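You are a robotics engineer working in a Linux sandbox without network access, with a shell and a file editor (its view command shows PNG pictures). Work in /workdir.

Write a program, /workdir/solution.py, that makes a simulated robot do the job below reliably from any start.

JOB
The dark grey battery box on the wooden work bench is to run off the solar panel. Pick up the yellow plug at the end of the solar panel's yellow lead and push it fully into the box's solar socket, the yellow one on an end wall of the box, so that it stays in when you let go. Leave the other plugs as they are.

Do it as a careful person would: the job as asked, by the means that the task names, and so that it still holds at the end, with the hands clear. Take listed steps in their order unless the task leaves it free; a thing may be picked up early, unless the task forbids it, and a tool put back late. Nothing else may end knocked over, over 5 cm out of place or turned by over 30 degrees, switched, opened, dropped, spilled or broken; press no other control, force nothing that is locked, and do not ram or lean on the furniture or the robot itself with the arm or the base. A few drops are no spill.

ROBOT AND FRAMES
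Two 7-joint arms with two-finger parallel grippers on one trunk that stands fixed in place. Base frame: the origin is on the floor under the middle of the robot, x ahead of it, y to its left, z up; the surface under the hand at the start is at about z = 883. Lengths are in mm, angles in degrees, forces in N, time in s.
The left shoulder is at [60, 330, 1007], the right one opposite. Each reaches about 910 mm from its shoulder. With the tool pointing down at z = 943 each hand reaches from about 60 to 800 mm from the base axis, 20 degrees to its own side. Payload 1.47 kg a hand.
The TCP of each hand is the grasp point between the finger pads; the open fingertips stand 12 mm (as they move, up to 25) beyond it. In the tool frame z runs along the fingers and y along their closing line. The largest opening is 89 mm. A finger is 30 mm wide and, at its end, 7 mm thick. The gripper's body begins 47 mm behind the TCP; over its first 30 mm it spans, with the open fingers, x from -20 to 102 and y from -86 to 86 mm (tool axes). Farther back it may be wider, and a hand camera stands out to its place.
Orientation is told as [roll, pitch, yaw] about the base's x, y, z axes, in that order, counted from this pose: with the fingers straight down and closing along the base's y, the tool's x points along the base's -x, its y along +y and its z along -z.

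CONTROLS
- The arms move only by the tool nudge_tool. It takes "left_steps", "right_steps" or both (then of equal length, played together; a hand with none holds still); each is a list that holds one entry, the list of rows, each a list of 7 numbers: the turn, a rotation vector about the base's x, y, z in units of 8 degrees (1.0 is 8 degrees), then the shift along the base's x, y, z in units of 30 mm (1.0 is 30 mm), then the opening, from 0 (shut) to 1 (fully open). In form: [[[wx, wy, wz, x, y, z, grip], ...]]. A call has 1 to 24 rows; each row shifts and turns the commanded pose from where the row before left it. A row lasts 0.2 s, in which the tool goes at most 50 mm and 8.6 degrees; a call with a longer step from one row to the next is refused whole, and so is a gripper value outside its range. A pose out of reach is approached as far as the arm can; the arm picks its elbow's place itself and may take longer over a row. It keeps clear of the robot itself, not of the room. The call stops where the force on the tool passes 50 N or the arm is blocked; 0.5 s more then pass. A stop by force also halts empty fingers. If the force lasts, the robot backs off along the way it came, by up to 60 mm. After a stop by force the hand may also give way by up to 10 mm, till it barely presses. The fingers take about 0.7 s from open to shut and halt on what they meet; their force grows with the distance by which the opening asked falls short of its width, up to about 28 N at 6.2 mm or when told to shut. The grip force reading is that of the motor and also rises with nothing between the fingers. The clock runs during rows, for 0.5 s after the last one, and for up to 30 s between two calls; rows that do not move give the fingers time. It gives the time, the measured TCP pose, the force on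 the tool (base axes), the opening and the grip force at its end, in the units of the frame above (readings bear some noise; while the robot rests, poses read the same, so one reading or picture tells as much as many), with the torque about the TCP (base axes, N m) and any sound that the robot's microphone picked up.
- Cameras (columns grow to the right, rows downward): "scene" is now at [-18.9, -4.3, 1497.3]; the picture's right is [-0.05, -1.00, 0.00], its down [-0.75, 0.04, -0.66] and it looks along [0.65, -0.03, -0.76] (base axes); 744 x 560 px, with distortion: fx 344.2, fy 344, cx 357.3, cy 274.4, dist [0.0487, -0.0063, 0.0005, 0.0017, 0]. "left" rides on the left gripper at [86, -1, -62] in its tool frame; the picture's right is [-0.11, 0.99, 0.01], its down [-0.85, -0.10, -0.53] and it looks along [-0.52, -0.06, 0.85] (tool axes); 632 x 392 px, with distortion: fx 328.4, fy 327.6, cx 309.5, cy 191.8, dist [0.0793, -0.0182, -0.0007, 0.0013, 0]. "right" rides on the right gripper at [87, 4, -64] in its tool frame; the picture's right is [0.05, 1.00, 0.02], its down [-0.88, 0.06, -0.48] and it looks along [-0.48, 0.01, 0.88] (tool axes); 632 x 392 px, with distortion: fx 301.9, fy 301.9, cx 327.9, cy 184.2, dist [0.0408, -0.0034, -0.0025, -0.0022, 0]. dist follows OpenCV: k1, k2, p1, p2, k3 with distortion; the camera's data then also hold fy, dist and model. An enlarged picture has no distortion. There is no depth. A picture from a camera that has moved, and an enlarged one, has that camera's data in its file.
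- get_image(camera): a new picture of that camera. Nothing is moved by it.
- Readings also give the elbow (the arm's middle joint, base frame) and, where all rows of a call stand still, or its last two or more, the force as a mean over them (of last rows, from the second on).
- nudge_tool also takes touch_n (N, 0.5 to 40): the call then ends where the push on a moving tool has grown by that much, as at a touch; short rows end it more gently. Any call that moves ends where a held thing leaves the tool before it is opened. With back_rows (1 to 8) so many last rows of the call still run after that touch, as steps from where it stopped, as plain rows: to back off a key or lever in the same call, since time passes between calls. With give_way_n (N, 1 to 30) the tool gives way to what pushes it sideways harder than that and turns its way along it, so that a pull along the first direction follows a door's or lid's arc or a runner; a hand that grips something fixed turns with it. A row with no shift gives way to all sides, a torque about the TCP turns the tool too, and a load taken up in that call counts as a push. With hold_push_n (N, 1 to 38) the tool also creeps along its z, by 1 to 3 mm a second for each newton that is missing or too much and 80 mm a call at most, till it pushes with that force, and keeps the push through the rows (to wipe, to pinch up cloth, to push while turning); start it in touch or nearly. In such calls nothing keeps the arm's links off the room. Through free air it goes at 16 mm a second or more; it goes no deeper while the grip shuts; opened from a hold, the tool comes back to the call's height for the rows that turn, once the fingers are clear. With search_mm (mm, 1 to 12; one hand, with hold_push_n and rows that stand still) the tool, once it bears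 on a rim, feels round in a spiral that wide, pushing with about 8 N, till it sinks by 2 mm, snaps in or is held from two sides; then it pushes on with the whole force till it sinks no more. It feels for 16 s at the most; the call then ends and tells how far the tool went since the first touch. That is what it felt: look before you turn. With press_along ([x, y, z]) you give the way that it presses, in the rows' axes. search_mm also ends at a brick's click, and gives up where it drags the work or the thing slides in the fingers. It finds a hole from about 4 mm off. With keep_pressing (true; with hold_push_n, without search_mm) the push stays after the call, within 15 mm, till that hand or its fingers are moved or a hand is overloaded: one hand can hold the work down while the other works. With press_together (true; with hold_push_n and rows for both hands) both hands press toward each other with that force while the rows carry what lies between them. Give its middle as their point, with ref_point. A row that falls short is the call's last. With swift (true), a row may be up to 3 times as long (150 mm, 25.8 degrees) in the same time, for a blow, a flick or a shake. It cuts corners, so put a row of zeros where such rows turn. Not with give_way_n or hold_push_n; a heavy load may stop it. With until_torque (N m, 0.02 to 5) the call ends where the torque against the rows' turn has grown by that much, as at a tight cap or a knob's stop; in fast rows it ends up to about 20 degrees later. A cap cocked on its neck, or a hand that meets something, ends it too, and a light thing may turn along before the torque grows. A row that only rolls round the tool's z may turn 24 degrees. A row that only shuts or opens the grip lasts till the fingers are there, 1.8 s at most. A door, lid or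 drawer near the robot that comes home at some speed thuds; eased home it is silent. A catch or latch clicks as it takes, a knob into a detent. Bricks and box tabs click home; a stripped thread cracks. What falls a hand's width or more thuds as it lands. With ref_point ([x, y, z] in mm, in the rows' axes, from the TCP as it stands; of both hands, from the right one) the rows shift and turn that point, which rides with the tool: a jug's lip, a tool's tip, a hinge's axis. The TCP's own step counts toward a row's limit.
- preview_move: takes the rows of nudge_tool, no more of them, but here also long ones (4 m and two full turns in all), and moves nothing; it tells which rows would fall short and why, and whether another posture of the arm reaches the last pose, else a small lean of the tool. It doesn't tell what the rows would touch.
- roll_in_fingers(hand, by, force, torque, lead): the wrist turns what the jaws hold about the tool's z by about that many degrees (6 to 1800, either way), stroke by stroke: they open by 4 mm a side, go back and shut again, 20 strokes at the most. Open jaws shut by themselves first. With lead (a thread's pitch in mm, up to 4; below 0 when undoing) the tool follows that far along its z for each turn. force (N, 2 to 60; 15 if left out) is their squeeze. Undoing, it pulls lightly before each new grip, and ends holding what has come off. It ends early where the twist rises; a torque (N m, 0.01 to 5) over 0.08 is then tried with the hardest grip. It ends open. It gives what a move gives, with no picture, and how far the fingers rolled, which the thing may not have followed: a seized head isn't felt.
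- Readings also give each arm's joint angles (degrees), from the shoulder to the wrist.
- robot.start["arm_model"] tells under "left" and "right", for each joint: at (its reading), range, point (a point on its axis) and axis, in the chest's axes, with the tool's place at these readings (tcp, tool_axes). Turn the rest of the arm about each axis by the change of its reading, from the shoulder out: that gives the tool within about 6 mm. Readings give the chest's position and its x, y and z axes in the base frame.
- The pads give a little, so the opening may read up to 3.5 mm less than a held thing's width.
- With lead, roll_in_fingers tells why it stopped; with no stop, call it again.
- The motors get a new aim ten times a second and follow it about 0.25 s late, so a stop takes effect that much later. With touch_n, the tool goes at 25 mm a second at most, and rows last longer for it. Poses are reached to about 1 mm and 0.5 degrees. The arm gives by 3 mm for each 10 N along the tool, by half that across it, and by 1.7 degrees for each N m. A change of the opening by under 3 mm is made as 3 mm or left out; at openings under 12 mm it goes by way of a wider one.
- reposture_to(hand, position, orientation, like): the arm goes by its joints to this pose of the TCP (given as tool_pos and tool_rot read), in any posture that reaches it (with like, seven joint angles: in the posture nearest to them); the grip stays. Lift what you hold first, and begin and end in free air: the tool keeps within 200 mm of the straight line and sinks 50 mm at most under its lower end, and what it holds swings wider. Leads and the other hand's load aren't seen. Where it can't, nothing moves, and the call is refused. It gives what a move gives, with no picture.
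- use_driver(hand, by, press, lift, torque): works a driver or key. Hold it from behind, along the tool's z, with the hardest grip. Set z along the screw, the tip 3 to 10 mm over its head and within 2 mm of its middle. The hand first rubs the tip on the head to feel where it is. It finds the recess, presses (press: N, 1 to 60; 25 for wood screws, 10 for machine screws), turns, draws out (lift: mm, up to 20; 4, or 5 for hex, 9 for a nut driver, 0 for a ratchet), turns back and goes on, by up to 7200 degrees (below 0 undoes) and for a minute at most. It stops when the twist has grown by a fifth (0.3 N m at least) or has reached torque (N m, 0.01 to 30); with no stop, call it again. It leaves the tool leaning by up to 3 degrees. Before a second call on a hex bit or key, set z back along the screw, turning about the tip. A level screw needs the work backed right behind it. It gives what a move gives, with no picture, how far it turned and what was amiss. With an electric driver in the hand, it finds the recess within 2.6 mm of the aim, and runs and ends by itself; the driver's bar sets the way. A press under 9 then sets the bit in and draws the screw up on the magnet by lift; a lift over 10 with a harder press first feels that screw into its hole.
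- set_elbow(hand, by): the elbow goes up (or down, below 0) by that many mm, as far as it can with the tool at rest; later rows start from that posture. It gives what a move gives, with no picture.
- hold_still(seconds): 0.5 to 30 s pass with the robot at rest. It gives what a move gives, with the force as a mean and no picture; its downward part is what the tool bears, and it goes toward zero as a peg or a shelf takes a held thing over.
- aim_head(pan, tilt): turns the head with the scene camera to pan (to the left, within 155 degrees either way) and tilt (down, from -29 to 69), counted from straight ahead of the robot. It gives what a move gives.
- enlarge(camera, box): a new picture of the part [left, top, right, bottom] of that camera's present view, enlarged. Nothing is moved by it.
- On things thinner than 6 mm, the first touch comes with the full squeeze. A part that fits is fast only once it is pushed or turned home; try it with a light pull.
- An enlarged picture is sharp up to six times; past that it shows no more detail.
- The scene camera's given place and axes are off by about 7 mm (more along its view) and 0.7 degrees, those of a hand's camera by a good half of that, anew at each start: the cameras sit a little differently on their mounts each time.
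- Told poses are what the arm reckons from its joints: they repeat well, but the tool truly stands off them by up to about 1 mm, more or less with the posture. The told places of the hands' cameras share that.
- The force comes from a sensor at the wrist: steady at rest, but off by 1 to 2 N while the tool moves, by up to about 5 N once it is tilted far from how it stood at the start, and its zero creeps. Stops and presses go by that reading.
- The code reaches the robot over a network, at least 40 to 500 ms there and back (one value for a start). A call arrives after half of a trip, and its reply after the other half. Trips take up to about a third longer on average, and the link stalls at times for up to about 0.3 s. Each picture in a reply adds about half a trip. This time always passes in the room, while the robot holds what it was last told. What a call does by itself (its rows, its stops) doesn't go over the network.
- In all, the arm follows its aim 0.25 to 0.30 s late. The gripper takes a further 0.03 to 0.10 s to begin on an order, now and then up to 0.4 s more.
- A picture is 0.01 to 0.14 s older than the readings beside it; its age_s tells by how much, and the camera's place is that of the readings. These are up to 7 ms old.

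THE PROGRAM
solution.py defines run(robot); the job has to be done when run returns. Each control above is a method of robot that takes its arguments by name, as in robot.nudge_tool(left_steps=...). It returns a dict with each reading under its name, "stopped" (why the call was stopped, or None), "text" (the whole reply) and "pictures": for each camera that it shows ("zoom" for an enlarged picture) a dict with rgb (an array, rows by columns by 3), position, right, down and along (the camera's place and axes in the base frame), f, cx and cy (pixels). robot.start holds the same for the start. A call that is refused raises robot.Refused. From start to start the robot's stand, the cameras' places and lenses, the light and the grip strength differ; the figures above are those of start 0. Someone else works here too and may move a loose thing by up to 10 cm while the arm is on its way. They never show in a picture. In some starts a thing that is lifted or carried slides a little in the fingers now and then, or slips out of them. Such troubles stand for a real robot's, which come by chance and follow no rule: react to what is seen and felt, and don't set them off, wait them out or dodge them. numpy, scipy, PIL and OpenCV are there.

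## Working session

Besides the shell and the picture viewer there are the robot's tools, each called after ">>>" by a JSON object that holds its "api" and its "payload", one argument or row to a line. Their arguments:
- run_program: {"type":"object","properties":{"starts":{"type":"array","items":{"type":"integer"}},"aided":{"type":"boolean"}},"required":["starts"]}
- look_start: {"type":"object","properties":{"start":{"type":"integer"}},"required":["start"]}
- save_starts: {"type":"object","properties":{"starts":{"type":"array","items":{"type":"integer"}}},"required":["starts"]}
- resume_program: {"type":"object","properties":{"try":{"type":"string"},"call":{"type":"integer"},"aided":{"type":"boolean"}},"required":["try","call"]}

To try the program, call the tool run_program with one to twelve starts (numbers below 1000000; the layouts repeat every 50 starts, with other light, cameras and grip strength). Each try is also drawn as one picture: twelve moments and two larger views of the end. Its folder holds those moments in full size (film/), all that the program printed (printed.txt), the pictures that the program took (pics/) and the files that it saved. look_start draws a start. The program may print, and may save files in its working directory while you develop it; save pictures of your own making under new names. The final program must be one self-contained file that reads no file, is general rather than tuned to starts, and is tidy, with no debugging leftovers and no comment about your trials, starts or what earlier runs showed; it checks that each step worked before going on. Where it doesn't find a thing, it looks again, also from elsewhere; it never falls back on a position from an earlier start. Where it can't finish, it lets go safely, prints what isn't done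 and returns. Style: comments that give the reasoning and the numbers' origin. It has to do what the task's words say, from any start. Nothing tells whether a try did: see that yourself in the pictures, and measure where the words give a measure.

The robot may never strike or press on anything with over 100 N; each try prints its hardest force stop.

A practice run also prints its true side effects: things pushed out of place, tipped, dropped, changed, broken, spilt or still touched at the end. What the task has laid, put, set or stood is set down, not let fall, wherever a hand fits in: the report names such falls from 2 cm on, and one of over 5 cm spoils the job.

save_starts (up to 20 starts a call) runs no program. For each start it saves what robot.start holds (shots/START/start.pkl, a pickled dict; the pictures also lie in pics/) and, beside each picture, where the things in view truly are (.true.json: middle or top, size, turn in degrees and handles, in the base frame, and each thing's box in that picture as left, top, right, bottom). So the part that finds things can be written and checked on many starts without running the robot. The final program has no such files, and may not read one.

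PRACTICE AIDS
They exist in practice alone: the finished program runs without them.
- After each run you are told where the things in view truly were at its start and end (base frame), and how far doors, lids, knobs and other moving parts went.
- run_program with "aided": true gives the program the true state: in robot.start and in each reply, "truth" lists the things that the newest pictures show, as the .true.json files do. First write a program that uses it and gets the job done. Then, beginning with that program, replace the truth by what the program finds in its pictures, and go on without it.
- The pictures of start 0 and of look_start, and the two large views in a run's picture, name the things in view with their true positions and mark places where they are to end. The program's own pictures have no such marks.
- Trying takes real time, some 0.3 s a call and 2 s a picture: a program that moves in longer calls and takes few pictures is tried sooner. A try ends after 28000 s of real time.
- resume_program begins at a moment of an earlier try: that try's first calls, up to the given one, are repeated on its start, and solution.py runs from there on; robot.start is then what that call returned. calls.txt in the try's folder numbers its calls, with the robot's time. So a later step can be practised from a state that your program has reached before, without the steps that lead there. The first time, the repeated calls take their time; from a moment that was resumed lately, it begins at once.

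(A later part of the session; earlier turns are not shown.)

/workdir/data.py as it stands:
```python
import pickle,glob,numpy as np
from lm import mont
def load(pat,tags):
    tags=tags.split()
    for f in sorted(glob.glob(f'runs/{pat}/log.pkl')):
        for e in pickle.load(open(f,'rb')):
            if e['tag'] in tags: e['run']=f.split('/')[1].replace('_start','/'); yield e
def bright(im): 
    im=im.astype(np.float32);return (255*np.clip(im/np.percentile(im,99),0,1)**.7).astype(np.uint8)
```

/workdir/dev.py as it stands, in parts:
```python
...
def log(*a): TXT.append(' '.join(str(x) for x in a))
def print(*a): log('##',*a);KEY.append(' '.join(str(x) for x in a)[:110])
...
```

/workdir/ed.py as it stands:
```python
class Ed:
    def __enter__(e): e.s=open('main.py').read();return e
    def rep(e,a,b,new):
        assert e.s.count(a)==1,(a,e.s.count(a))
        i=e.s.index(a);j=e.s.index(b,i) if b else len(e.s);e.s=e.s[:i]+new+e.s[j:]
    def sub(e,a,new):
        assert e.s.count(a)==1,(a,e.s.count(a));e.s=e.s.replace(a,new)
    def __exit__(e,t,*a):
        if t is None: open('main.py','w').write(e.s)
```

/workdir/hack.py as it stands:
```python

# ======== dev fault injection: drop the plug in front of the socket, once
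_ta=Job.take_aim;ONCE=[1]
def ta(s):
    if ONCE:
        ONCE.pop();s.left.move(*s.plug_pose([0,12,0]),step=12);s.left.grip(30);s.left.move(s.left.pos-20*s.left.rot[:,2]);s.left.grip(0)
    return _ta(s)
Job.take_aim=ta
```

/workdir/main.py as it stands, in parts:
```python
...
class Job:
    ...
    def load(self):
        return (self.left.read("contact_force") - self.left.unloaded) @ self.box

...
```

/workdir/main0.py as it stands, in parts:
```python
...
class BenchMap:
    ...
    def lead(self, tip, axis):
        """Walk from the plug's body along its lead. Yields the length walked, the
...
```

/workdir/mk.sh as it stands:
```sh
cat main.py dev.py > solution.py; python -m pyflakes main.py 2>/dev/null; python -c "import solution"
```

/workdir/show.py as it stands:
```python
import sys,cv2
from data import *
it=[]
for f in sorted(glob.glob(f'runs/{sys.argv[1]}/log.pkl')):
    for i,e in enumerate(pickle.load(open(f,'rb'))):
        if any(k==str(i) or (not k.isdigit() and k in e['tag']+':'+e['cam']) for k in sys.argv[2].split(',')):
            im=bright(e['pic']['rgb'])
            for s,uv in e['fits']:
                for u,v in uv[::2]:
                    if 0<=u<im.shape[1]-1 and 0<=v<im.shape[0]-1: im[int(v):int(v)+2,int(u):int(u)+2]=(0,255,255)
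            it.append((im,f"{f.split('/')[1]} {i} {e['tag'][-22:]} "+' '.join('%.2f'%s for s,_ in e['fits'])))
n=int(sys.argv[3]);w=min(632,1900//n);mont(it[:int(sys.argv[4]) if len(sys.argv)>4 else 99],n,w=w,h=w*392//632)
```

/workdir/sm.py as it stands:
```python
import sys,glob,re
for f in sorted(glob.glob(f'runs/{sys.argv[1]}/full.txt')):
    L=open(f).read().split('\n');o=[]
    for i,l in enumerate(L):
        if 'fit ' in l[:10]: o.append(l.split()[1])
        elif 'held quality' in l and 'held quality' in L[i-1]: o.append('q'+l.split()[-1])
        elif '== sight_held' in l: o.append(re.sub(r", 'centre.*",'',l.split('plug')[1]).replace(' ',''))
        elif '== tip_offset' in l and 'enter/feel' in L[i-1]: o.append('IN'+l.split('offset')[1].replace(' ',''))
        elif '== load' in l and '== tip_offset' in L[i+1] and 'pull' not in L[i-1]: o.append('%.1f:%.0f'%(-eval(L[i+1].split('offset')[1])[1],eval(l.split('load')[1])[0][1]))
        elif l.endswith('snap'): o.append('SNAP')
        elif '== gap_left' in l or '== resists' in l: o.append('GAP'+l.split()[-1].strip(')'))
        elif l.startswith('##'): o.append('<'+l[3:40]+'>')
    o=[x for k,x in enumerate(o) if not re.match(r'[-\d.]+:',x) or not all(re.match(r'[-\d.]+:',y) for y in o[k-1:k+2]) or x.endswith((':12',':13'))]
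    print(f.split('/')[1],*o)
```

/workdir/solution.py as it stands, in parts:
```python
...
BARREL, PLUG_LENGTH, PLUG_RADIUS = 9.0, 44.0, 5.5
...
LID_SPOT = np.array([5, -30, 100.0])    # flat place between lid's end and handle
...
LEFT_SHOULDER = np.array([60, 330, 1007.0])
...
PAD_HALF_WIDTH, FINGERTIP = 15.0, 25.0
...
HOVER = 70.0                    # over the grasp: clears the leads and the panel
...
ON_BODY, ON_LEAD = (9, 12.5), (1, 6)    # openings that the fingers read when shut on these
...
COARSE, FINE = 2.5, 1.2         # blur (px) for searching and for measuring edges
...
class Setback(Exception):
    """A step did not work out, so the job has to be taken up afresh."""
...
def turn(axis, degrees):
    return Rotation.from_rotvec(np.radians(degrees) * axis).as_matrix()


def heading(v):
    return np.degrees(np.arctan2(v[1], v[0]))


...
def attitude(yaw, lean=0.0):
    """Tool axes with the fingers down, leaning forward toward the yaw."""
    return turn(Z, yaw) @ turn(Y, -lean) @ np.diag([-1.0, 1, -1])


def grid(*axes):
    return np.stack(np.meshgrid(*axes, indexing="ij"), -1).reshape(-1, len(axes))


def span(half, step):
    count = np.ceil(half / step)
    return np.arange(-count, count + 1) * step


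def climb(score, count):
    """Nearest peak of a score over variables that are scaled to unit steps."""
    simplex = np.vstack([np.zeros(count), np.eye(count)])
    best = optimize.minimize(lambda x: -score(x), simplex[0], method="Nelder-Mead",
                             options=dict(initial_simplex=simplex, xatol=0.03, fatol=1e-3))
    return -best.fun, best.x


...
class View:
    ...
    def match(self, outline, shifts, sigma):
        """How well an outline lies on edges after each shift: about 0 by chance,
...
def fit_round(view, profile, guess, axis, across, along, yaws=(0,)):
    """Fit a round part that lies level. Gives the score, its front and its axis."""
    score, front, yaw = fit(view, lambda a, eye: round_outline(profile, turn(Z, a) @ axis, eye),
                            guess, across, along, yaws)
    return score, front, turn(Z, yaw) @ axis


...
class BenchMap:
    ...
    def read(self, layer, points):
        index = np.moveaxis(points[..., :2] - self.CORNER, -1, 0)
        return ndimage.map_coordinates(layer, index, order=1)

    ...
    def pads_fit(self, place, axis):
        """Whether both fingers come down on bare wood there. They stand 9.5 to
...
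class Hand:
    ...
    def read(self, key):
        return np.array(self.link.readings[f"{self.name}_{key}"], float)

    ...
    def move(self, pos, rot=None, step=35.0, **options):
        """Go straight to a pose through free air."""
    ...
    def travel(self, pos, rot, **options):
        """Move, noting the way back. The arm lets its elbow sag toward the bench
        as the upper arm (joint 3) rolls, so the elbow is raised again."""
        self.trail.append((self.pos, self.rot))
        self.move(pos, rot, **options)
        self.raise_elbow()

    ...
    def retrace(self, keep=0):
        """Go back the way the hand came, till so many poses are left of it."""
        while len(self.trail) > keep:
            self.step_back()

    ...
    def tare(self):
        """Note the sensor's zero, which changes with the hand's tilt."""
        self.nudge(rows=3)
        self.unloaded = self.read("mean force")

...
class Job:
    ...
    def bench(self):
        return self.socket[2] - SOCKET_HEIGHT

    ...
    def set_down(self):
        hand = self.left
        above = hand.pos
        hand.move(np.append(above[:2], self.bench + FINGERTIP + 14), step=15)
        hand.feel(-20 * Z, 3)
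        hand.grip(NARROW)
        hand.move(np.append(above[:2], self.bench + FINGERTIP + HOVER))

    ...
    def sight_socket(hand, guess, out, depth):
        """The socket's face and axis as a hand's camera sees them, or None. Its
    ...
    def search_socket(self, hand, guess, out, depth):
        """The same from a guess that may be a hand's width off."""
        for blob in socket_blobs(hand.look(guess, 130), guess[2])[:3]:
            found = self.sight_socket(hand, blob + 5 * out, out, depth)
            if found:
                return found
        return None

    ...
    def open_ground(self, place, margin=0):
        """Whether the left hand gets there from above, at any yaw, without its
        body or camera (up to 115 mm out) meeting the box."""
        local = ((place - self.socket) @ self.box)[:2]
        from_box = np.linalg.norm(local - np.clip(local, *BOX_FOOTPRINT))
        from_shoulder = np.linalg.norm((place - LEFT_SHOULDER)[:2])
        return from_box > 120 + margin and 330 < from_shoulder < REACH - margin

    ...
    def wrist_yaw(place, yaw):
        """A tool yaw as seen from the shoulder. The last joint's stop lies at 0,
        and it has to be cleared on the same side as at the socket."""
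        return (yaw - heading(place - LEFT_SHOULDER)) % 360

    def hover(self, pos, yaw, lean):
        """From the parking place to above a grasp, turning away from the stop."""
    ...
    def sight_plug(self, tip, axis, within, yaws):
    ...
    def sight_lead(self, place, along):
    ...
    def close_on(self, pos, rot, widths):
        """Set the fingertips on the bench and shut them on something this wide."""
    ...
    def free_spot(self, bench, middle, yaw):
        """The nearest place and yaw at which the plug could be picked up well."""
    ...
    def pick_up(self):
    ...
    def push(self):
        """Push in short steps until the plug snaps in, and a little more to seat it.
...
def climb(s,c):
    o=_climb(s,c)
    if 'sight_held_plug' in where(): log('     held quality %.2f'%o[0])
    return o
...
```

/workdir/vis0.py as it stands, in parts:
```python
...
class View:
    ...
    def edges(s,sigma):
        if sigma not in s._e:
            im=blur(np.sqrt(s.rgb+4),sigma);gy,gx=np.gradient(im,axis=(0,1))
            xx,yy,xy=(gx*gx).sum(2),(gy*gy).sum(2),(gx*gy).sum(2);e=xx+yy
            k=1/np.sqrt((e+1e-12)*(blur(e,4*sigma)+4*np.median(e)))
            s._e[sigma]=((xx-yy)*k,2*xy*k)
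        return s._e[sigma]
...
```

View /workdir/pics/a.png

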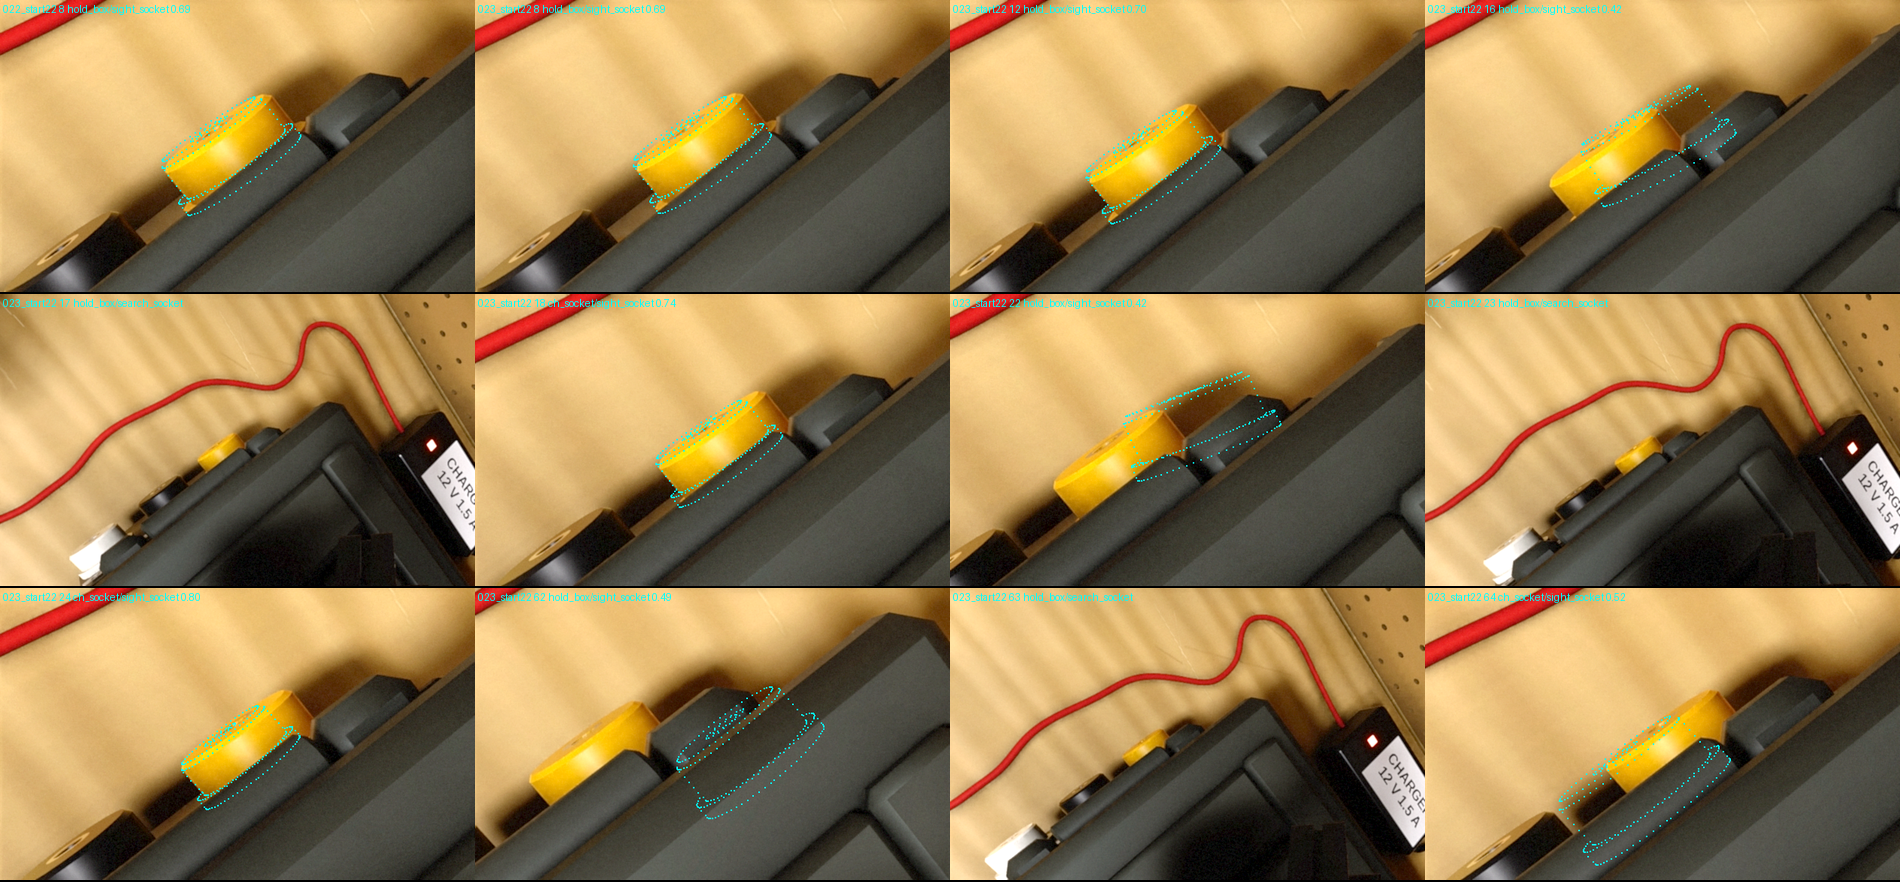

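```bash
cd /workdir && python - <<'E'
import pickle,numpy as np
for s in (27,28,17):
    L=pickle.load(open(f'runs/023_start{s}/log.pkl','rb'));last=None
    for i,e in enumerate(L):
        if 'find_plug' in e['tag']:
            T=e['T'];print(s,i,e['cam'],*[(T[k]['centre'][:2],T[k]['yaw']) for k in('solar panel','solar panel plug','work light plug')])
E
grep -E "shift_plug/move " runs/023_start27/full.txt | cut -c1-110; python show.py '023_start2[78]' find_plug 5 20
```

```text
27 5 scene ([822.0, 198.0], -91.0) ([526.0, 29.0], -69.0) ([548.0, -158.0], 160.0)
27 9 scene ([822.0, 198.0], -91.0) ([811.0, -89.0], -109.0) ([548.0, -158.0], 160.0)
27 11 scene ([820.0, 198.0], -92.0) ([599.0, -39.0], 88.0) ([547.0, -158.0], 160.0)
27 13 scene ([820.0, 198.0], -92.0) ([593.0, -9.0], -79.0) ([547.0, -158.0], 160.0)
27 14 scene ([820.0, 198.0], -92.0) ([593.0, -9.0], -79.0) ([547.0, -158.0], 160.0)
27 16 scene ([820.0, 198.0], -92.0) ([593.0, -6.0], -79.0) ([547.0, -158.0], 160.0)
27 18 scene ([788.0, 193.0], -102.0) ([591.0, 45.0], -153.0) ([547.0, -158.0], 160.0)
27 20 scene ([788.0, 193.0], -102.0) ([535.0, 31.0], -85.0) ([547.0, -158.0], 160.0)
27 22 scene ([788.0, 193.0], -102.0) ([535.0, 31.0], -86.0) ([547.0, -158.0], 160.0)
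27 24 scene ([788.0, 193.0], -102.0) ([579.0, 52.0], -78.0) ([547.0, -158.0], 160.0)
28 5 scene ([810.0, 282.0], -84.0) ([528.0, 68.0], -79.0) ([579.0, -71.0], 163.0)
28 9 scene ([810.0, 282.0], -84.0) ([832.0, -22.0], -120.0) ([579.0, -71.0], 163.0)
28 11 scene ([810.0, 282.0], -84.0) ([646.0, 36.0], 91.0) ([579.0, -71.0], 165.0)
28 13 scene ([810.0, 282.0], -84.0) ([646.0, 36.0], 91.0) ([579.0, -71.0], 165.0)
28 15 left ([810.0, 282.0], -84.0) ([646.0, 36.0], 91.0) ([579.0, -71.0], 165.0)
28 16 scene ([810.0, 282.0], -84.0) ([646.0, 36.0], 91.0) ([579.0, -71.0], 165.0)
28 18 scene ([786.0, 272.0], -93.0) ([580.0, -7.0], -60.0) ([561.0, -86.0], 171.0)
28 20 scene ([786.0, 272.0], -93.0) ([507.0, -193.0], -60.0) ([551.0, -90.0], 160.0)
28 22 scene ([786.0, 272.0], -93.0) ([453.0, -144.0], -96.0) ([551.0, -90.0], 159.0)
28 26 scene ([786.0, 272.0], -93.0) ([454.0, -143.0], -89.0) ([551.0, -90.0], 159.0)
17 5 scene ([777.0, 311.0], -87.0) ([480.0, 121.0], -94.0) ([490.0, -87.0], 165.0)
17 9 scene ([777.0, 311.0], -87.0) ([779.0, 3.0], -118.0) ([490.0, -87.0], 165.0)
17 11 scene ([777.0, 311.0], -87.0) ([544.0, 48.0], -66.0) ([490.0, -87.0], 166.0)
17 13 scene ([777.0, 311.0], -87.0) ([555.0, 74.0], -89.0) ([490.0, -87.0], 166.0)
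17 15 scene ([777.0, 311.0], -87.0) ([560.0, 72.0], -75.0) ([490.0, -87.0], 166.0)
17 17 scene ([777.0, 311.0], -87.0) ([575.0, 119.0], -62.0) ([490.0, -87.0], 166.0)
66 pick_up/shift_plug/move l 116.4 [590.7, -0.7, 976.3] [-0.1, -0.2, 156.3] F [0.2, 0.0, -0.1] o 4.1 28.2 q [2
67 pick_up/shift_plug/move l 120.1 [372.3, -26.6, 976.5] [0.0, 0.0, -162.4] F [3.3, 0.3, -0.6] o 3.6 28.2 q [2
89 pick_up/shift_plug/move l 155.5 [505.5, -11.9, 968.5] [-0.1, 0.2, 155.7] F [0.1, 0.1, -0.4] o 3.6 28.1 q [1
90 pick_up/shift_plug/move l 157.4 [484.2, -3.3, 969.6] [0.0, 0.1, -165.3] F [0.3, -0.1, -0.2] o 3.6 28.2 q [1
126 pick_up/shift_plug/move l 217.2 [627.5, 1.5, 940.3] [0.0, 0.1, 172.5] F [2.0, 0.2, -0.7] o 5.5 25.7 q [19,
127 pick_up/shift_plug/move l 220.1 [583.0, 6.8, 942.1] [-0.2, 0.1, 92.2] F [3.0, 0.1, -0.7] o 5.3 26.7 q [8, 
147 pick_up/shift_plug/move l 255.3 [592.6, 44.4, 923.2] [0.2, 0.2, 117.3] F [0.4, -0.2, -0.4] o 10.8 28.2 q [
148 pick_up/shift_plug/move l 258.0 [535.0, 32.3, 922.2] [-0.1, 0.1, -170.1] F [0.4, 0.3, -0.3] o 10.8 28.0 q 
185 pick_up/shift_plug/move l 318.9 [483.4, 29.9, 945.6] [0.2, 0.0, -175.7] F [0.3, 0.0, -0.1] o 4.1 27.9 q [-
186 pick_up/shift_plug/move l 320.4 [530.6, 36.3, 946.0] [0.1, -0.1, -162.5] F [0.4, 0.0, -0.2] o 4.1 28.1 q [
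```

View /workdir/pics/a.png

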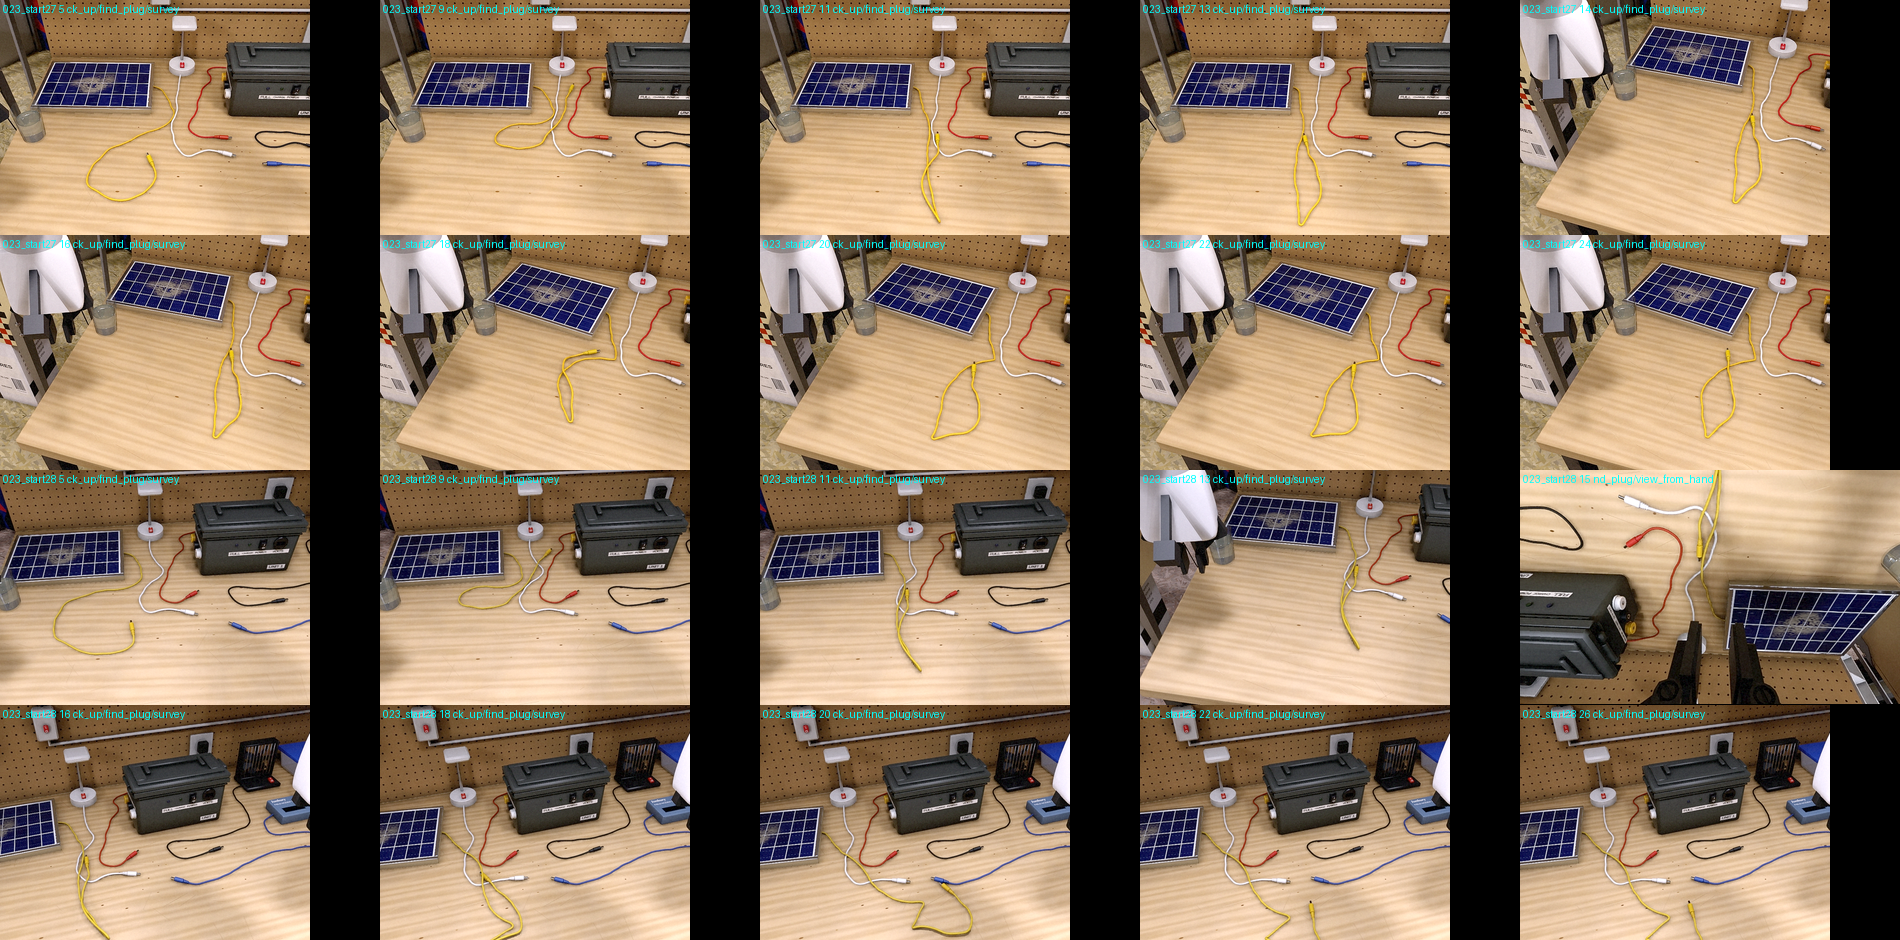

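```bash
cd /workdir && python - <<'E'
from ed import Ed
with Ed() as e:
    e.rep("""    scaled = basis * [[0.2], [0.2], [1.5]]""", "def fit_round(", '''    scaled = basis * [[0.2], [0.2], [1.5]]
    free = len(yaws) > 1

    def nearby(x):
        moved = place + x[:3] @ scaled
        # Without a limit to its distance, the outline shrinks onto its best edges.
        too_far = max(abs((moved - guess) @ ray) - along, 0)
        return view.match(outline @ turn(Z, free * x[3]).T, moved, sigma)[0] - 0.02 * too_far

    for sigma in (COARSE, FINE):
        outline = outline_at(yaw, view.eye - place)
        score, x = climb(nearby, 4)
        place, yaw = place + x[:3] @ scaled, yaw + free * x[3]
    return score, place, yaw


''')
    e.rep("    def free_spot(", "    def pick_up(", '''    def free_spot(self, bench, near, yaw):
        """The nearest place at which the plug could be picked up well, and by how
        much it has to be turned for that."""
        room = ndimage.distance_transform_edt(bench.clutter < 0.5)
        spots = []
        for offset in grid(span(300, 15), span(300, 15), [0]):
            place = near + offset
            if not self.open_ground(place, margin=40):
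                continue
            under_right_arm = max(150 - (place - self.socket) @ self.out, 0)
            for wrist in (60, 80, 100, 120):
                way = heading(place - LEFT_SHOULDER) + wrist
                swing = np.clip((way - yaw + 180) % 360 - 180, -150, 150)
                patch = place + grid(span(28, 4), span(20, 4), [0]) @ turn(Z, way).T
                # A mm less room round the patch weighs as much as 20 mm more way.
                cost = (np.linalg.norm(offset) + abs(swing) - 20 * min(bench.read(room, patch).min(), 25)
                        + 500 * bench.read(bench.yellow, patch).mean() + 5 * under_right_arm)
                spots.append((cost, place, swing))
        return min(spots, key=lambda spot: spot[0])[1:]

    def tow(self, way):
        """Go along a way of (x, y, z, yaw) for as long as the lead stays slack. The
        panel slides at 2 N, which the sensor only tells at rest: hence the stages."""
        hand = self.left
        for a, b in zip(way, way[1:]):
            for stage in np.linspace(a, b, int(np.linalg.norm(b - a) / 20) + 2)[1:]:
                hand.move(stage[:3], attitude(stage[3]), step=12)
                if np.linalg.norm(hand.read("contact_force") - hand.unloaded) > 1.5:
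                    return

    def shift_plug(self, bench, tip, axis):
        """Lay the plug where it can be picked up, when it points the wrong way for
        the wrist, lies against another lead or is out of reach. It is taken by
        its body or else by the nearest free piece of its lead."""
        hand = self.left
        holds = [(length, place, along) for length, place, along in bench.holds(tip, axis)
                 if self.open_ground(place) and bench.pads_fit(place, along)]
        if not holds:
            self.viewpoint += 1
            raise Setback("neither the plug nor its lead can be got at")
        length, place, along = holds[3 * self.hemmed_in % len(holds)]    # elsewhere after a miss
        by_body = length < PLUG_LENGTH
        spot, swing = self.free_spot(bench, place, heading(along))
        # The pads work either way round: take the way that suits the wrist.
        yaw = min((heading(along), heading(along) + 180),
                  key=lambda yaw: abs(self.wrist_yaw(place, yaw) + swing / 2 - 170))
        down = self.bench + FINGERTIP
        self.hover(np.append(place[:2], down + HOVER), yaw, 0)
        hand.tare()
        if by_body:
            tip, true_axis = self.sight_plug(tip, axis, 18, span(12, 3))
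            place, yaw = tip - length * true_axis, yaw + heading(true_axis) - heading(axis)
        else:
            place = self.sight_lead(place, along)
        self.close_on(np.append(place[:2], down), attitude(yaw), ON_BODY if by_body else ON_LEAD)
        # A lead can't push. So it is lifted till the plug hangs clear, 40 mm ahead of
        # the fingers, and let down over the spot while the hand draws backward.
        forward = turn(Z, swing) @ along
        over, behind = (spot + (PLUG_LENGTH / 2 - min(length, most)) * forward for most in (40, 150))
        height = down + max(length - 10, 15)
        self.tow(np.array([[*place[:2], down, yaw], [*place[:2], height, yaw],
                           [*over[:2], height, yaw + swing], [*behind[:2], down + 15, yaw + swing]]))
        self.set_down()
        hand.retrace()

''')
    e.sub("""        hand.travel(self.socket + self.box @ LID_SPOT - corner + [-60, 0, 70], rot)
        found = (self.sight_socket(hand, self.socket, self.out, 4)
                 or self.search_socket(hand, self.socket, self.out, 4))""",
"""        # A last look, from far enough out for the lid's edge not to hide the socket.
        hand.travel(self.socket + self.box @ (LID_SPOT + [-60, 20, 70]) - corner, rot)
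        found = (self.sight_socket(hand, self.socket, self.out, 5)
                 or self.search_socket(hand, self.socket, self.out, 5))""")
    e.sub("for length in np.arange(PLUG_LENGTH + 5, 450, 5):", "for length in np.arange(PLUG_LENGTH + 5, 330, 5):     # up to half of the lead")
    e.sub("    for _ in range(10):\n        try:", "    for _ in range(15):\n        try:")
E
sh mk.sh; cat hack.py >> solution.py; python sm.py '022*' | cut -c1-260
```

```text
022_start17 1.76 1.75 1.44 1.08 1.05 1.24 1.77 1.07 q1.35 ([-28.3,-1.1,25.9],10.1 IN[0.6,-1.5,-0.9] 1.5:0 3.5:12 3.6:13 4.9:22 SNAP 9.1:18 10.0:25 1.02 GAP-0.0 1.20 GAP0.1 <Done: the yellow plug is home in the >
022_start18 1.80 1.71 1.19 0.90 0.88 0.95 1.68 0.88 q1.12 ([-30.2,0.0,24.0],9.3 IN[0.9,-1.8,0.1] 1.8:-0 3.4:12 3.6:13 7.4:19 SNAP 8.9:19 9.1:24 0.95 GAP-0.0 1.07 GAP0.1 <Done: the yellow plug is home in the >
022_start22 1.81 1.89 1.11 0.94 0.76 0.69 0.36 1.00 0.75 0.99 1.07 1.01 q1.32 ([-28.5,-0.0,23.2],5.5 IN[0.1,-0.7,0.4] 0.7:-0 7.4:9 SNAP 9.0:10 9.0:12 8.9:15 0.98 GAP-0.2 1.06 GAP-0.1 <Done: the yellow plug is home in the >
022_start23 1.80 1.91 1.37 1.03 0.85 1.23 1.40 1.14 q1.35 ([-28.8,-0.1,24.7],6.0 IN[-0.0,-1.7,-0.3] 1.7:1 3.4:12 3.5:13 5.1:22 SNAP 9.2:19 14.0:28 1.10 GAP0.1 1.18 GAP0.2 <Done: the yellow plug is home in the >
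022_start24 1.93 1.90 1.55 1.07 0.99 1.21 1.59 1.06 q1.34 ([-28.1,0.1,25.0],7.9 IN[0.3,-3.1,0.3] 3.1:2 6.6:9 SNAP 7.6:9 9.0:12 9.0:14 1.02 GAP-0.0 1.11 GAP0.1 <Done: the yellow plug is home in the >
022_start26 1.88 1.77 1.29 1.00 0.92 1.19 1.67 1.03 q1.21 ([-29.4,0.3,25.1],9.4 IN[0.8,-3.5,-0.3] 3.5:-0 7.1:12 7.6:16 SNAP 8.7:14 9.5:20 1.00 GAP-0.0 1.08 GAP-0.0 <Done: the yellow plug is home in the >
022_start27 1.93 1.91 1.15 1.06 0.96 1.17 1.29 1.07 q1.33 ([-28.6,-0.5,24.3],5.5 IN[-0.0,-0.1,0.4] 0.1:0 4.0:12 4.4:13 6.0:14 SNAP 8.3:13 8.5:20 1.02 GAP-0.1 1.14 GAP-0.1 <Done: the yellow plug is home in the >
022_start28 1.96 1.97 0.15 1.24 <Laying the plug where it can be picke> <Setback: neither the plug nor its lea> <Laying the plug where it can be picke> <Setback: neither the plug nor its lea> <Laying the plug where it can be picke> <Setback: neither the plug n
022_start29 1.78 1.96 1.25 1.11 0.97 1.04 1.29 1.02 q0.99 ([-29.5,0.1,24.6],8.5 IN[0.7,-2.9,0.0] 2.9:-0 4.1:12 4.4:12 5.4:17 SNAP 8.3:15 9.2:21 1.01 GAP-0.0 1.05 GAP0.1 <Done: the yellow plug is home in the >
```

>>> {"api": "run_program", "payload": {
  "starts": [28,22,27],
  "aided": true
}}

```text
start 28: the program ran to its end; ended at 1324 s after 695 calls; force stops 0; side effects: none; picture: runs/024_start28/film.png
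truly, at the start (base frame, mm): solar panel plug middle [528.0, 68.0, 886.0], turned -79.0 degrees; battery box solar socket middle [815.0, -94.0, 948.0], turned 6.0 degrees; solar panel lead middle [607.0, 148.0, 883.0]; work light plug middle [579.0, -71.0, 886.0], turned 163.0 degrees; modem plug middle [534.0, -183.0, 886.0], turned -32.0 degrees
truly, at the end (base frame, mm): solar panel plug middle [631.0, 196.0, 887.0], turned -13.0 degrees; battery box solar socket middle [815.0, -94.0, 948.0], turned 6.0 degrees; water glass middle [612.0, 389.0, 930.0], turned -62.0 degrees; solar panel lead middle [607.0, 147.0, 888.0]; modem plug middle [534.0, -183.0, 886.0], turned -32.0 degrees; fan plug middle [622.0, -306.0, 886.0], turned -167.0 degrees; modem lead middle [599.0, -456.0, 883.0]
truly, parts that move: battery box switch turns from -13 (shut) to 13 (open) degrees: -13 at the start, -13 to -13 on the way, -13 at the end; work light switch turns from -13 (shut) to 13 (open) degrees: -13 at the start, -13 to -13 on the way, -13 at the end; test lamp switch turns from -13 (shut) to 13 (open) degrees: -13 at the start, -13 to -13 on the way, -13 at the end; battery box lid turns from 0 (shut) to 112 (open) degrees: -0 at the start, -0 to -0 on the way, -0 at the end; battery box handle turns from 0 (shut) to 90 (open) degrees: -0 at the start, -0 to -0 on the way, -0 at the end
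Laying the plug where it can be picked up.
Laying the plug where it can be picked up.
Laying the plug where it can be picked up.
Laying the plug where it can be picked up.
Setback: the plug does not come to lie free.
Laying the plug where it can be picked up.
Setback: neither the plug nor its lead can be got at.
Laying the plug where it can be picked up.
Setback: the lead is no longer where it was seen.
Laying the plug where it can be picked up.
Setback: the fingers did not get a proper hold.
Laying the plug where it can be picked up.
Setback: the box is no longer where it was seen.
Not done: the yellow plug is not in the solar socket.

start 22: the program ran to its end; ended at 291 s after 171 calls; force stops 0; side effects: none; picture: runs/024_start22/film.png
truly, at the start (base frame, mm): solar panel plug middle [542.0, 105.0, 880.0], turned -43.0 degrees; battery box solar socket middle [757.0, -102.0, 942.0], turned -5.0 degrees; modem plug middle [470.0, -155.0, 880.0], turned -60.0 degrees; red charger plug middle [545.0, -123.0, 880.0], turned 129.0 degrees; battery box switch middle [640.0, -258.0, 977.0], turned to -13.0 degrees (shut -13.0, open 13.0); work light plug middle [552.0, -74.0, 880.0], turned -145.0 degrees; solar panel lead middle [597.0, 159.0, 877.0]; fan plug middle [565.0, -253.0, 881.0], turned -136.0 degrees; battery box lid middle [708.0, -235.0, 1032.0], turned to -0.0 degrees (shut 0.0, open 112.0); battery box handle middle [730.0, -236.0, 1045.0], turned to -0.0 degrees (shut 0.0, open 90.0); modem lead middle [457.0, -420.0, 877.0]; battery box middle [706.0, -238.0, 947.0], turned -95.0 degrees; work light lead middle [659.0, 21.0, 877.0]; fan lead middle [618.0, -326.0, 877.0]; water glass middle [611.0, 421.0, 924.0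], turned -79.0 degrees
truly, at the end (base frame, mm): solar panel plug middle [759.0, -82.0, 942.0], turned 174.0 degrees; battery box solar socket middle [757.0, -102.0, 942.0], turned -5.0 degrees; work light lead middle [659.0, 21.0, 877.0]; work light plug middle [552.0, -74.0, 880.0], turned -145.0 degrees; solar panel lead middle [695.0, 78.0, 897.0]; red charger plug middle [545.0, -123.0, 880.0], turned 129.0 degrees; modem plug middle [470.0, -155.0, 880.0], turned -60.0 degrees; red charger lead middle [766.0, -90.0, 877.0]; battery box middle [706.0, -238.0, 947.0], turned -95.0 degrees; battery box switch middle [640.0, -258.0, 977.0], turned to -13.0 degrees (shut -13.0, open 13.0); battery box lid middle [708.0, -234.0, 1032.0], turned to -0.0 degrees (shut 0.0, open 112.0); fan plug middle [565.0, -253.0, 881.0], turned -136.0 degrees; battery box handle middle [731.0, -235.0, 1045.0], turned to -0.0 degrees (shut 0.0, open 90.0); work light middle [900.0, 1.0, 964.0], turned -95.0 degrees; battery box latch middle [696.0, -377.0, 995.0], turned to -0.0 degrees (shut 0.0, open 80.0); modem lead middle [457.0, -420.0, 877.0]
truly, parts that move: battery box switch turns from -13 (shut) to 13 (open) degrees: -13 at the start, -13 to -13 on the way, -13 at the end; battery box lid turns from 0 (shut) to 112 (open) degrees: -0 at the start, -0 to -0 on the way, -0 at the end; battery box handle turns from 0 (shut) to 90 (open) degrees: -0 at the start, -0 to -0 on the way, -0 at the end; battery box latch turns from 0 (shut) to 80 (open) degrees: -0 at the start, -0 to -0 on the way, -0 at the end; work light switch turns from -13 (shut) to 13 (open) degrees: -13 at the start, -13 to -13 on the way, -13 at the end; test lamp switch turns from -13 (shut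) to 13 (open) degrees: -13 at the start, -13 to -13 on the way, -13 at the end; test lamp head turns from 0 (shut) to 75 (open) degrees: -0 at the start, -0 to -0 on the way, -0 at the end
Setback: stopped in row 4 (left hand): the held thing left the tool; the commanded pose is now the measured on
Setback: the plug has slipped out.
Laying the plug where it can be picked up.
gap -0.1
gap -0.0
Done: the yellow plug is home in the solar socket.

start 27: the program ran to its end; ended at 348 s after 203 calls; force stops 0; side effects: none; picture: runs/024_start27/film.png
truly, at the start (base frame, mm): solar panel plug middle [526.0, 29.0, 888.0], turned -69.0 degrees; battery box solar socket middle [781.0, -176.0, 950.0], turned -1.0 degrees; modem plug middle [516.0, -263.0, 888.0], turned -1.0 degrees; work light plug middle [548.0, -158.0, 888.0], turned 160.0 degrees; red charger plug middle [604.0, -157.0, 888.0], turned 175.0 degrees; solar panel lead middle [576.0, 61.0, 885.0]; fan plug middle [570.0, -381.0, 888.0], turned 155.0 degrees; battery box switch middle [674.0, -339.0, 985.0], turned to -13.0 degrees (shut -13.0, open 13.0); water glass middle [609.0, 334.0, 932.0], turned -96.0 degrees; battery box lid middle [741.0, -311.0, 1040.0], turned to -0.0 degrees (shut 0.0, open 112.0)
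truly, at the end (base frame, mm): solar panel plug middle [541.0, -20.0, 888.0], turned -6.0 degrees; battery box solar socket middle [781.0, -176.0, 950.0], turned -1.0 degrees; water glass middle [609.0, 334.0, 932.0], turned -96.0 degrees; modem plug middle [516.0, -263.0, 888.0], turned -1.0 degrees; fan plug middle [570.0, -381.0, 888.0], turned 155.0 degrees; battery box switch middle [674.0, -339.0, 985.0], turned to -13.0 degrees (shut -13.0, open 13.0); work light plug middle [547.0, -158.0, 888.0], turned 160.0 degrees; modem lead middle [533.0, -542.0, 885.0]; battery box lid middle [741.0, -311.0, 1040.0], turned to -0.0 degrees (shut 0.0, open 112.0); red charger plug middle [604.0, -157.0, 888.0], turned 175.0 degrees
truly, parts that move: battery box switch turns from -13 (shut) to 13 (open) degrees: -13 at the start, -13 to -13 on the way, -13 at the end; battery box lid turns from 0 (shut) to 112 (open) degrees: -0 at the start, -0 to -0 on the way, -0 at the end; battery box handle turns from 0 (shut) to 90 (open) degrees: -0 at the start, -0 to -0 on the way, -0 at the end; work light switch turns from -13 (shut) to 13 (open) degrees: -13 at the start, -13 to -13 on the way, -13 at the end; test lamp switch turns from -13 (shut) to 13 (open) degrees: -13 at the start, -13 to -13 on the way, -13 at the end; test lamp head turns from 0 (shut) to 75 (open) degrees: -0 at the start, -0 to -0 on the way, -0 at the end
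Setback: neither the plug nor its lead can be got at.
Laying the plug where it can be picked up.
Setback: neither the plug nor its lead can be got at.
Laying the plug where it can be picked up.
Setback: neither the plug nor its lead can be got at.
Laying the plug where it can be picked up.
Setback: the plug is no longer where it was seen.
Laying the plug where it can be picked up.
Setback: the plug is no longer where it was seen.
Laying the plug where it can be picked up.
Setback: neither the plug nor its lead can be got at.
Laying the plug where it can be picked up.
Setback: neither the plug nor its lead can be got at.
Not done: the yellow plug is not in the solar socket.
```

```bash
cd /workdir && cat > rl.py <<'E'
import sys,glob,re
for f in sorted(glob.glob(f'runs/{sys.argv[1]}/full.txt')):
    print('==',f.split('/')[1]);o=[];tw=[];n=0
    def flush():
        global o,tw,n
        if tw: o.append('tow%d '%len(tw)+'>'.join(t for t in (tw[0],max(tw,key=lambda t:int(t.split(',')[2].split('F')[0])),tw[-1])))
        n+=1
        if o and n<=int(sys.argv[2]): print(*o)
        o=[];tw=[]
    I=lambda s:re.sub(r'\.\d| ','',s)
    for l in open(f):
        if 'PIC' in l and 'find_plug' in l: flush();o.append(l.split()[1]+l.split()[3][0]+' '+I(l.split('| plug')[1].split('tilt')[0]) if '|' in l else l.split()[1])
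        elif '== find_plug' in l: o.append('seen'+I(l.split('plug')[1].strip()))
        elif '== free_spot' in l: o.append('spot'+I(l.split('spot')[1].strip()))
        elif '/tow/' in l: m=re.findall(r'\[(.*?)\]',l);tw.append(I(m[0])+'F%.1f'%(sum(float(x)**2 for x in m[2].split(','))**.5))
        elif l.startswith('## S') or l.startswith('## Do'): o.append('<'+l[12:50].strip()+'>')
    flush()
E
python rl.py '024*' 12; python show.py '024_start28' find_plug 5 10; cp pics/a.png pics/b.png; python show.py '024_start27' find_plug,shift_plug 5 10; python -c "
import cv2,numpy as np
cv2.imwrite('pics/a.png',np.vstack([cv2.imread('pics/a.png'),cv2.imread('pics/b.png')]))"
```

```text
== 024_start22
5s [542,105,880]hd47 seen([539,110,878],45) <stopped in row 4 (left hand): the held>
9s [559,110,880]hd44 seen([556,115,878],45) <the plug has slipped out.>
13s [791,-29,880]hd-29 seen([794,-31,878],-22) spot([608,133,878],86) tow29 627,76,917F0.6>623,83,1113F0.5>511,50,913F0.7
15s [589,134,880]hd139 seen([584,137,878],135) <yellow plug is home in the solar sock>
== 024_start27
5s [526,29,888]hd21 seen([524,35,887],22) <the plug has slipped out.>
9s [811,-86,888]hd-18 seen([816,-88,887],-15) spot([530,14,887],50) tow32 589,-0,927F0.2>529,5,1167F0.4>414,-41,921F0.5
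11s [541,-20,888]hd84 seen([405,-44,887],-157) spot([403,0,887],-126) <the plug is no longer where it was see>
13s [541,-20,888]hd84 seen([408,-43,887],-157) spot([406,1,887],-126) <the plug is no longer where it was see>
15l [541,-20,888]hd84 seen([542,-19,887],82) <neither the plug nor its lead can be g>
16s [541,-20,888]hd84 seen([534,-15,887],82) <neither the plug nor its lead can be g>
17l [541,-20,888]hd84 seen([542,-19,887],82) <neither the plug nor its lead can be g>
18s [541,-20,888]hd84 seen([405,-44,887],-157) spot([403,0,887],-126) <the plug is no longer where it was see>
20s [541,-20,888]hd84 seen([407,-44,887],-157) spot([405,0,887],-126) <the plug is no longer where it was see>
22l [541,-20,888]hd84 seen([542,-19,887],82) <neither the plug nor its lead can be g>
23s [541,-20,888]hd84 seen([534,-15,887],82) <neither the plug nor its lead can be g>
== 024_start28
5s [528,68,886]hd11 seen([525,73,885],7) <the plug has slipped out.>
9s [835,-23,886]hd-29 seen([836,-25,885],-30) spot([632,128,885],67) tow31 618,84,925F0.5>614,101,1148F0.4>534,44,920F0.3
11s [637,82,886]hd109 seen([926,-108,885],-7) <neither the plug nor its lead can be g>
12s [637,82,886]hd109 seen([929,-110,885],-7) <neither the plug nor its lead can be g>
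13l [637,82,886]hd109 seen([637,79,885],112) spot([632,121,885],-12) tow5 633,93,920F0.7>630,133,921F0.5>630,133,921F0.5
15l [632,121,886]hd99 seen([632,118,885],97) spot([602,136,885],2) tow4 631,122,920F0.5>631,122,920F0.5>601,138,920F0.6
17l [603,137,886]hd103 seen([603,135,885],105) spot([631,157,885],-1) tow4 601,143,920F0.5>629,164,921F0.6>629,163,920F0.4
19l [632,158,886]hd100 seen([633,157,885],97) spot([656,182,885],-21) <the fingers did not get a proper hold.>
21l [660,146,887]hd72 seen([662,146,885],52) spot([640,170,885],-7) tow4 667,154,920F0.5>648,178,921F0.3>648,178,921F0.3
23l [640,172,886]hd68 seen([643,172,885],45) <the box is no longer where it was seen> <stopped in row 2 (left hand): the held>
32l [654,192,887]hd66 seen([656,193,885],52) spot([643,225,885],-2) tow4 655,192,920F0.4>655,192,920F0.4>645,226,920F0.3
```

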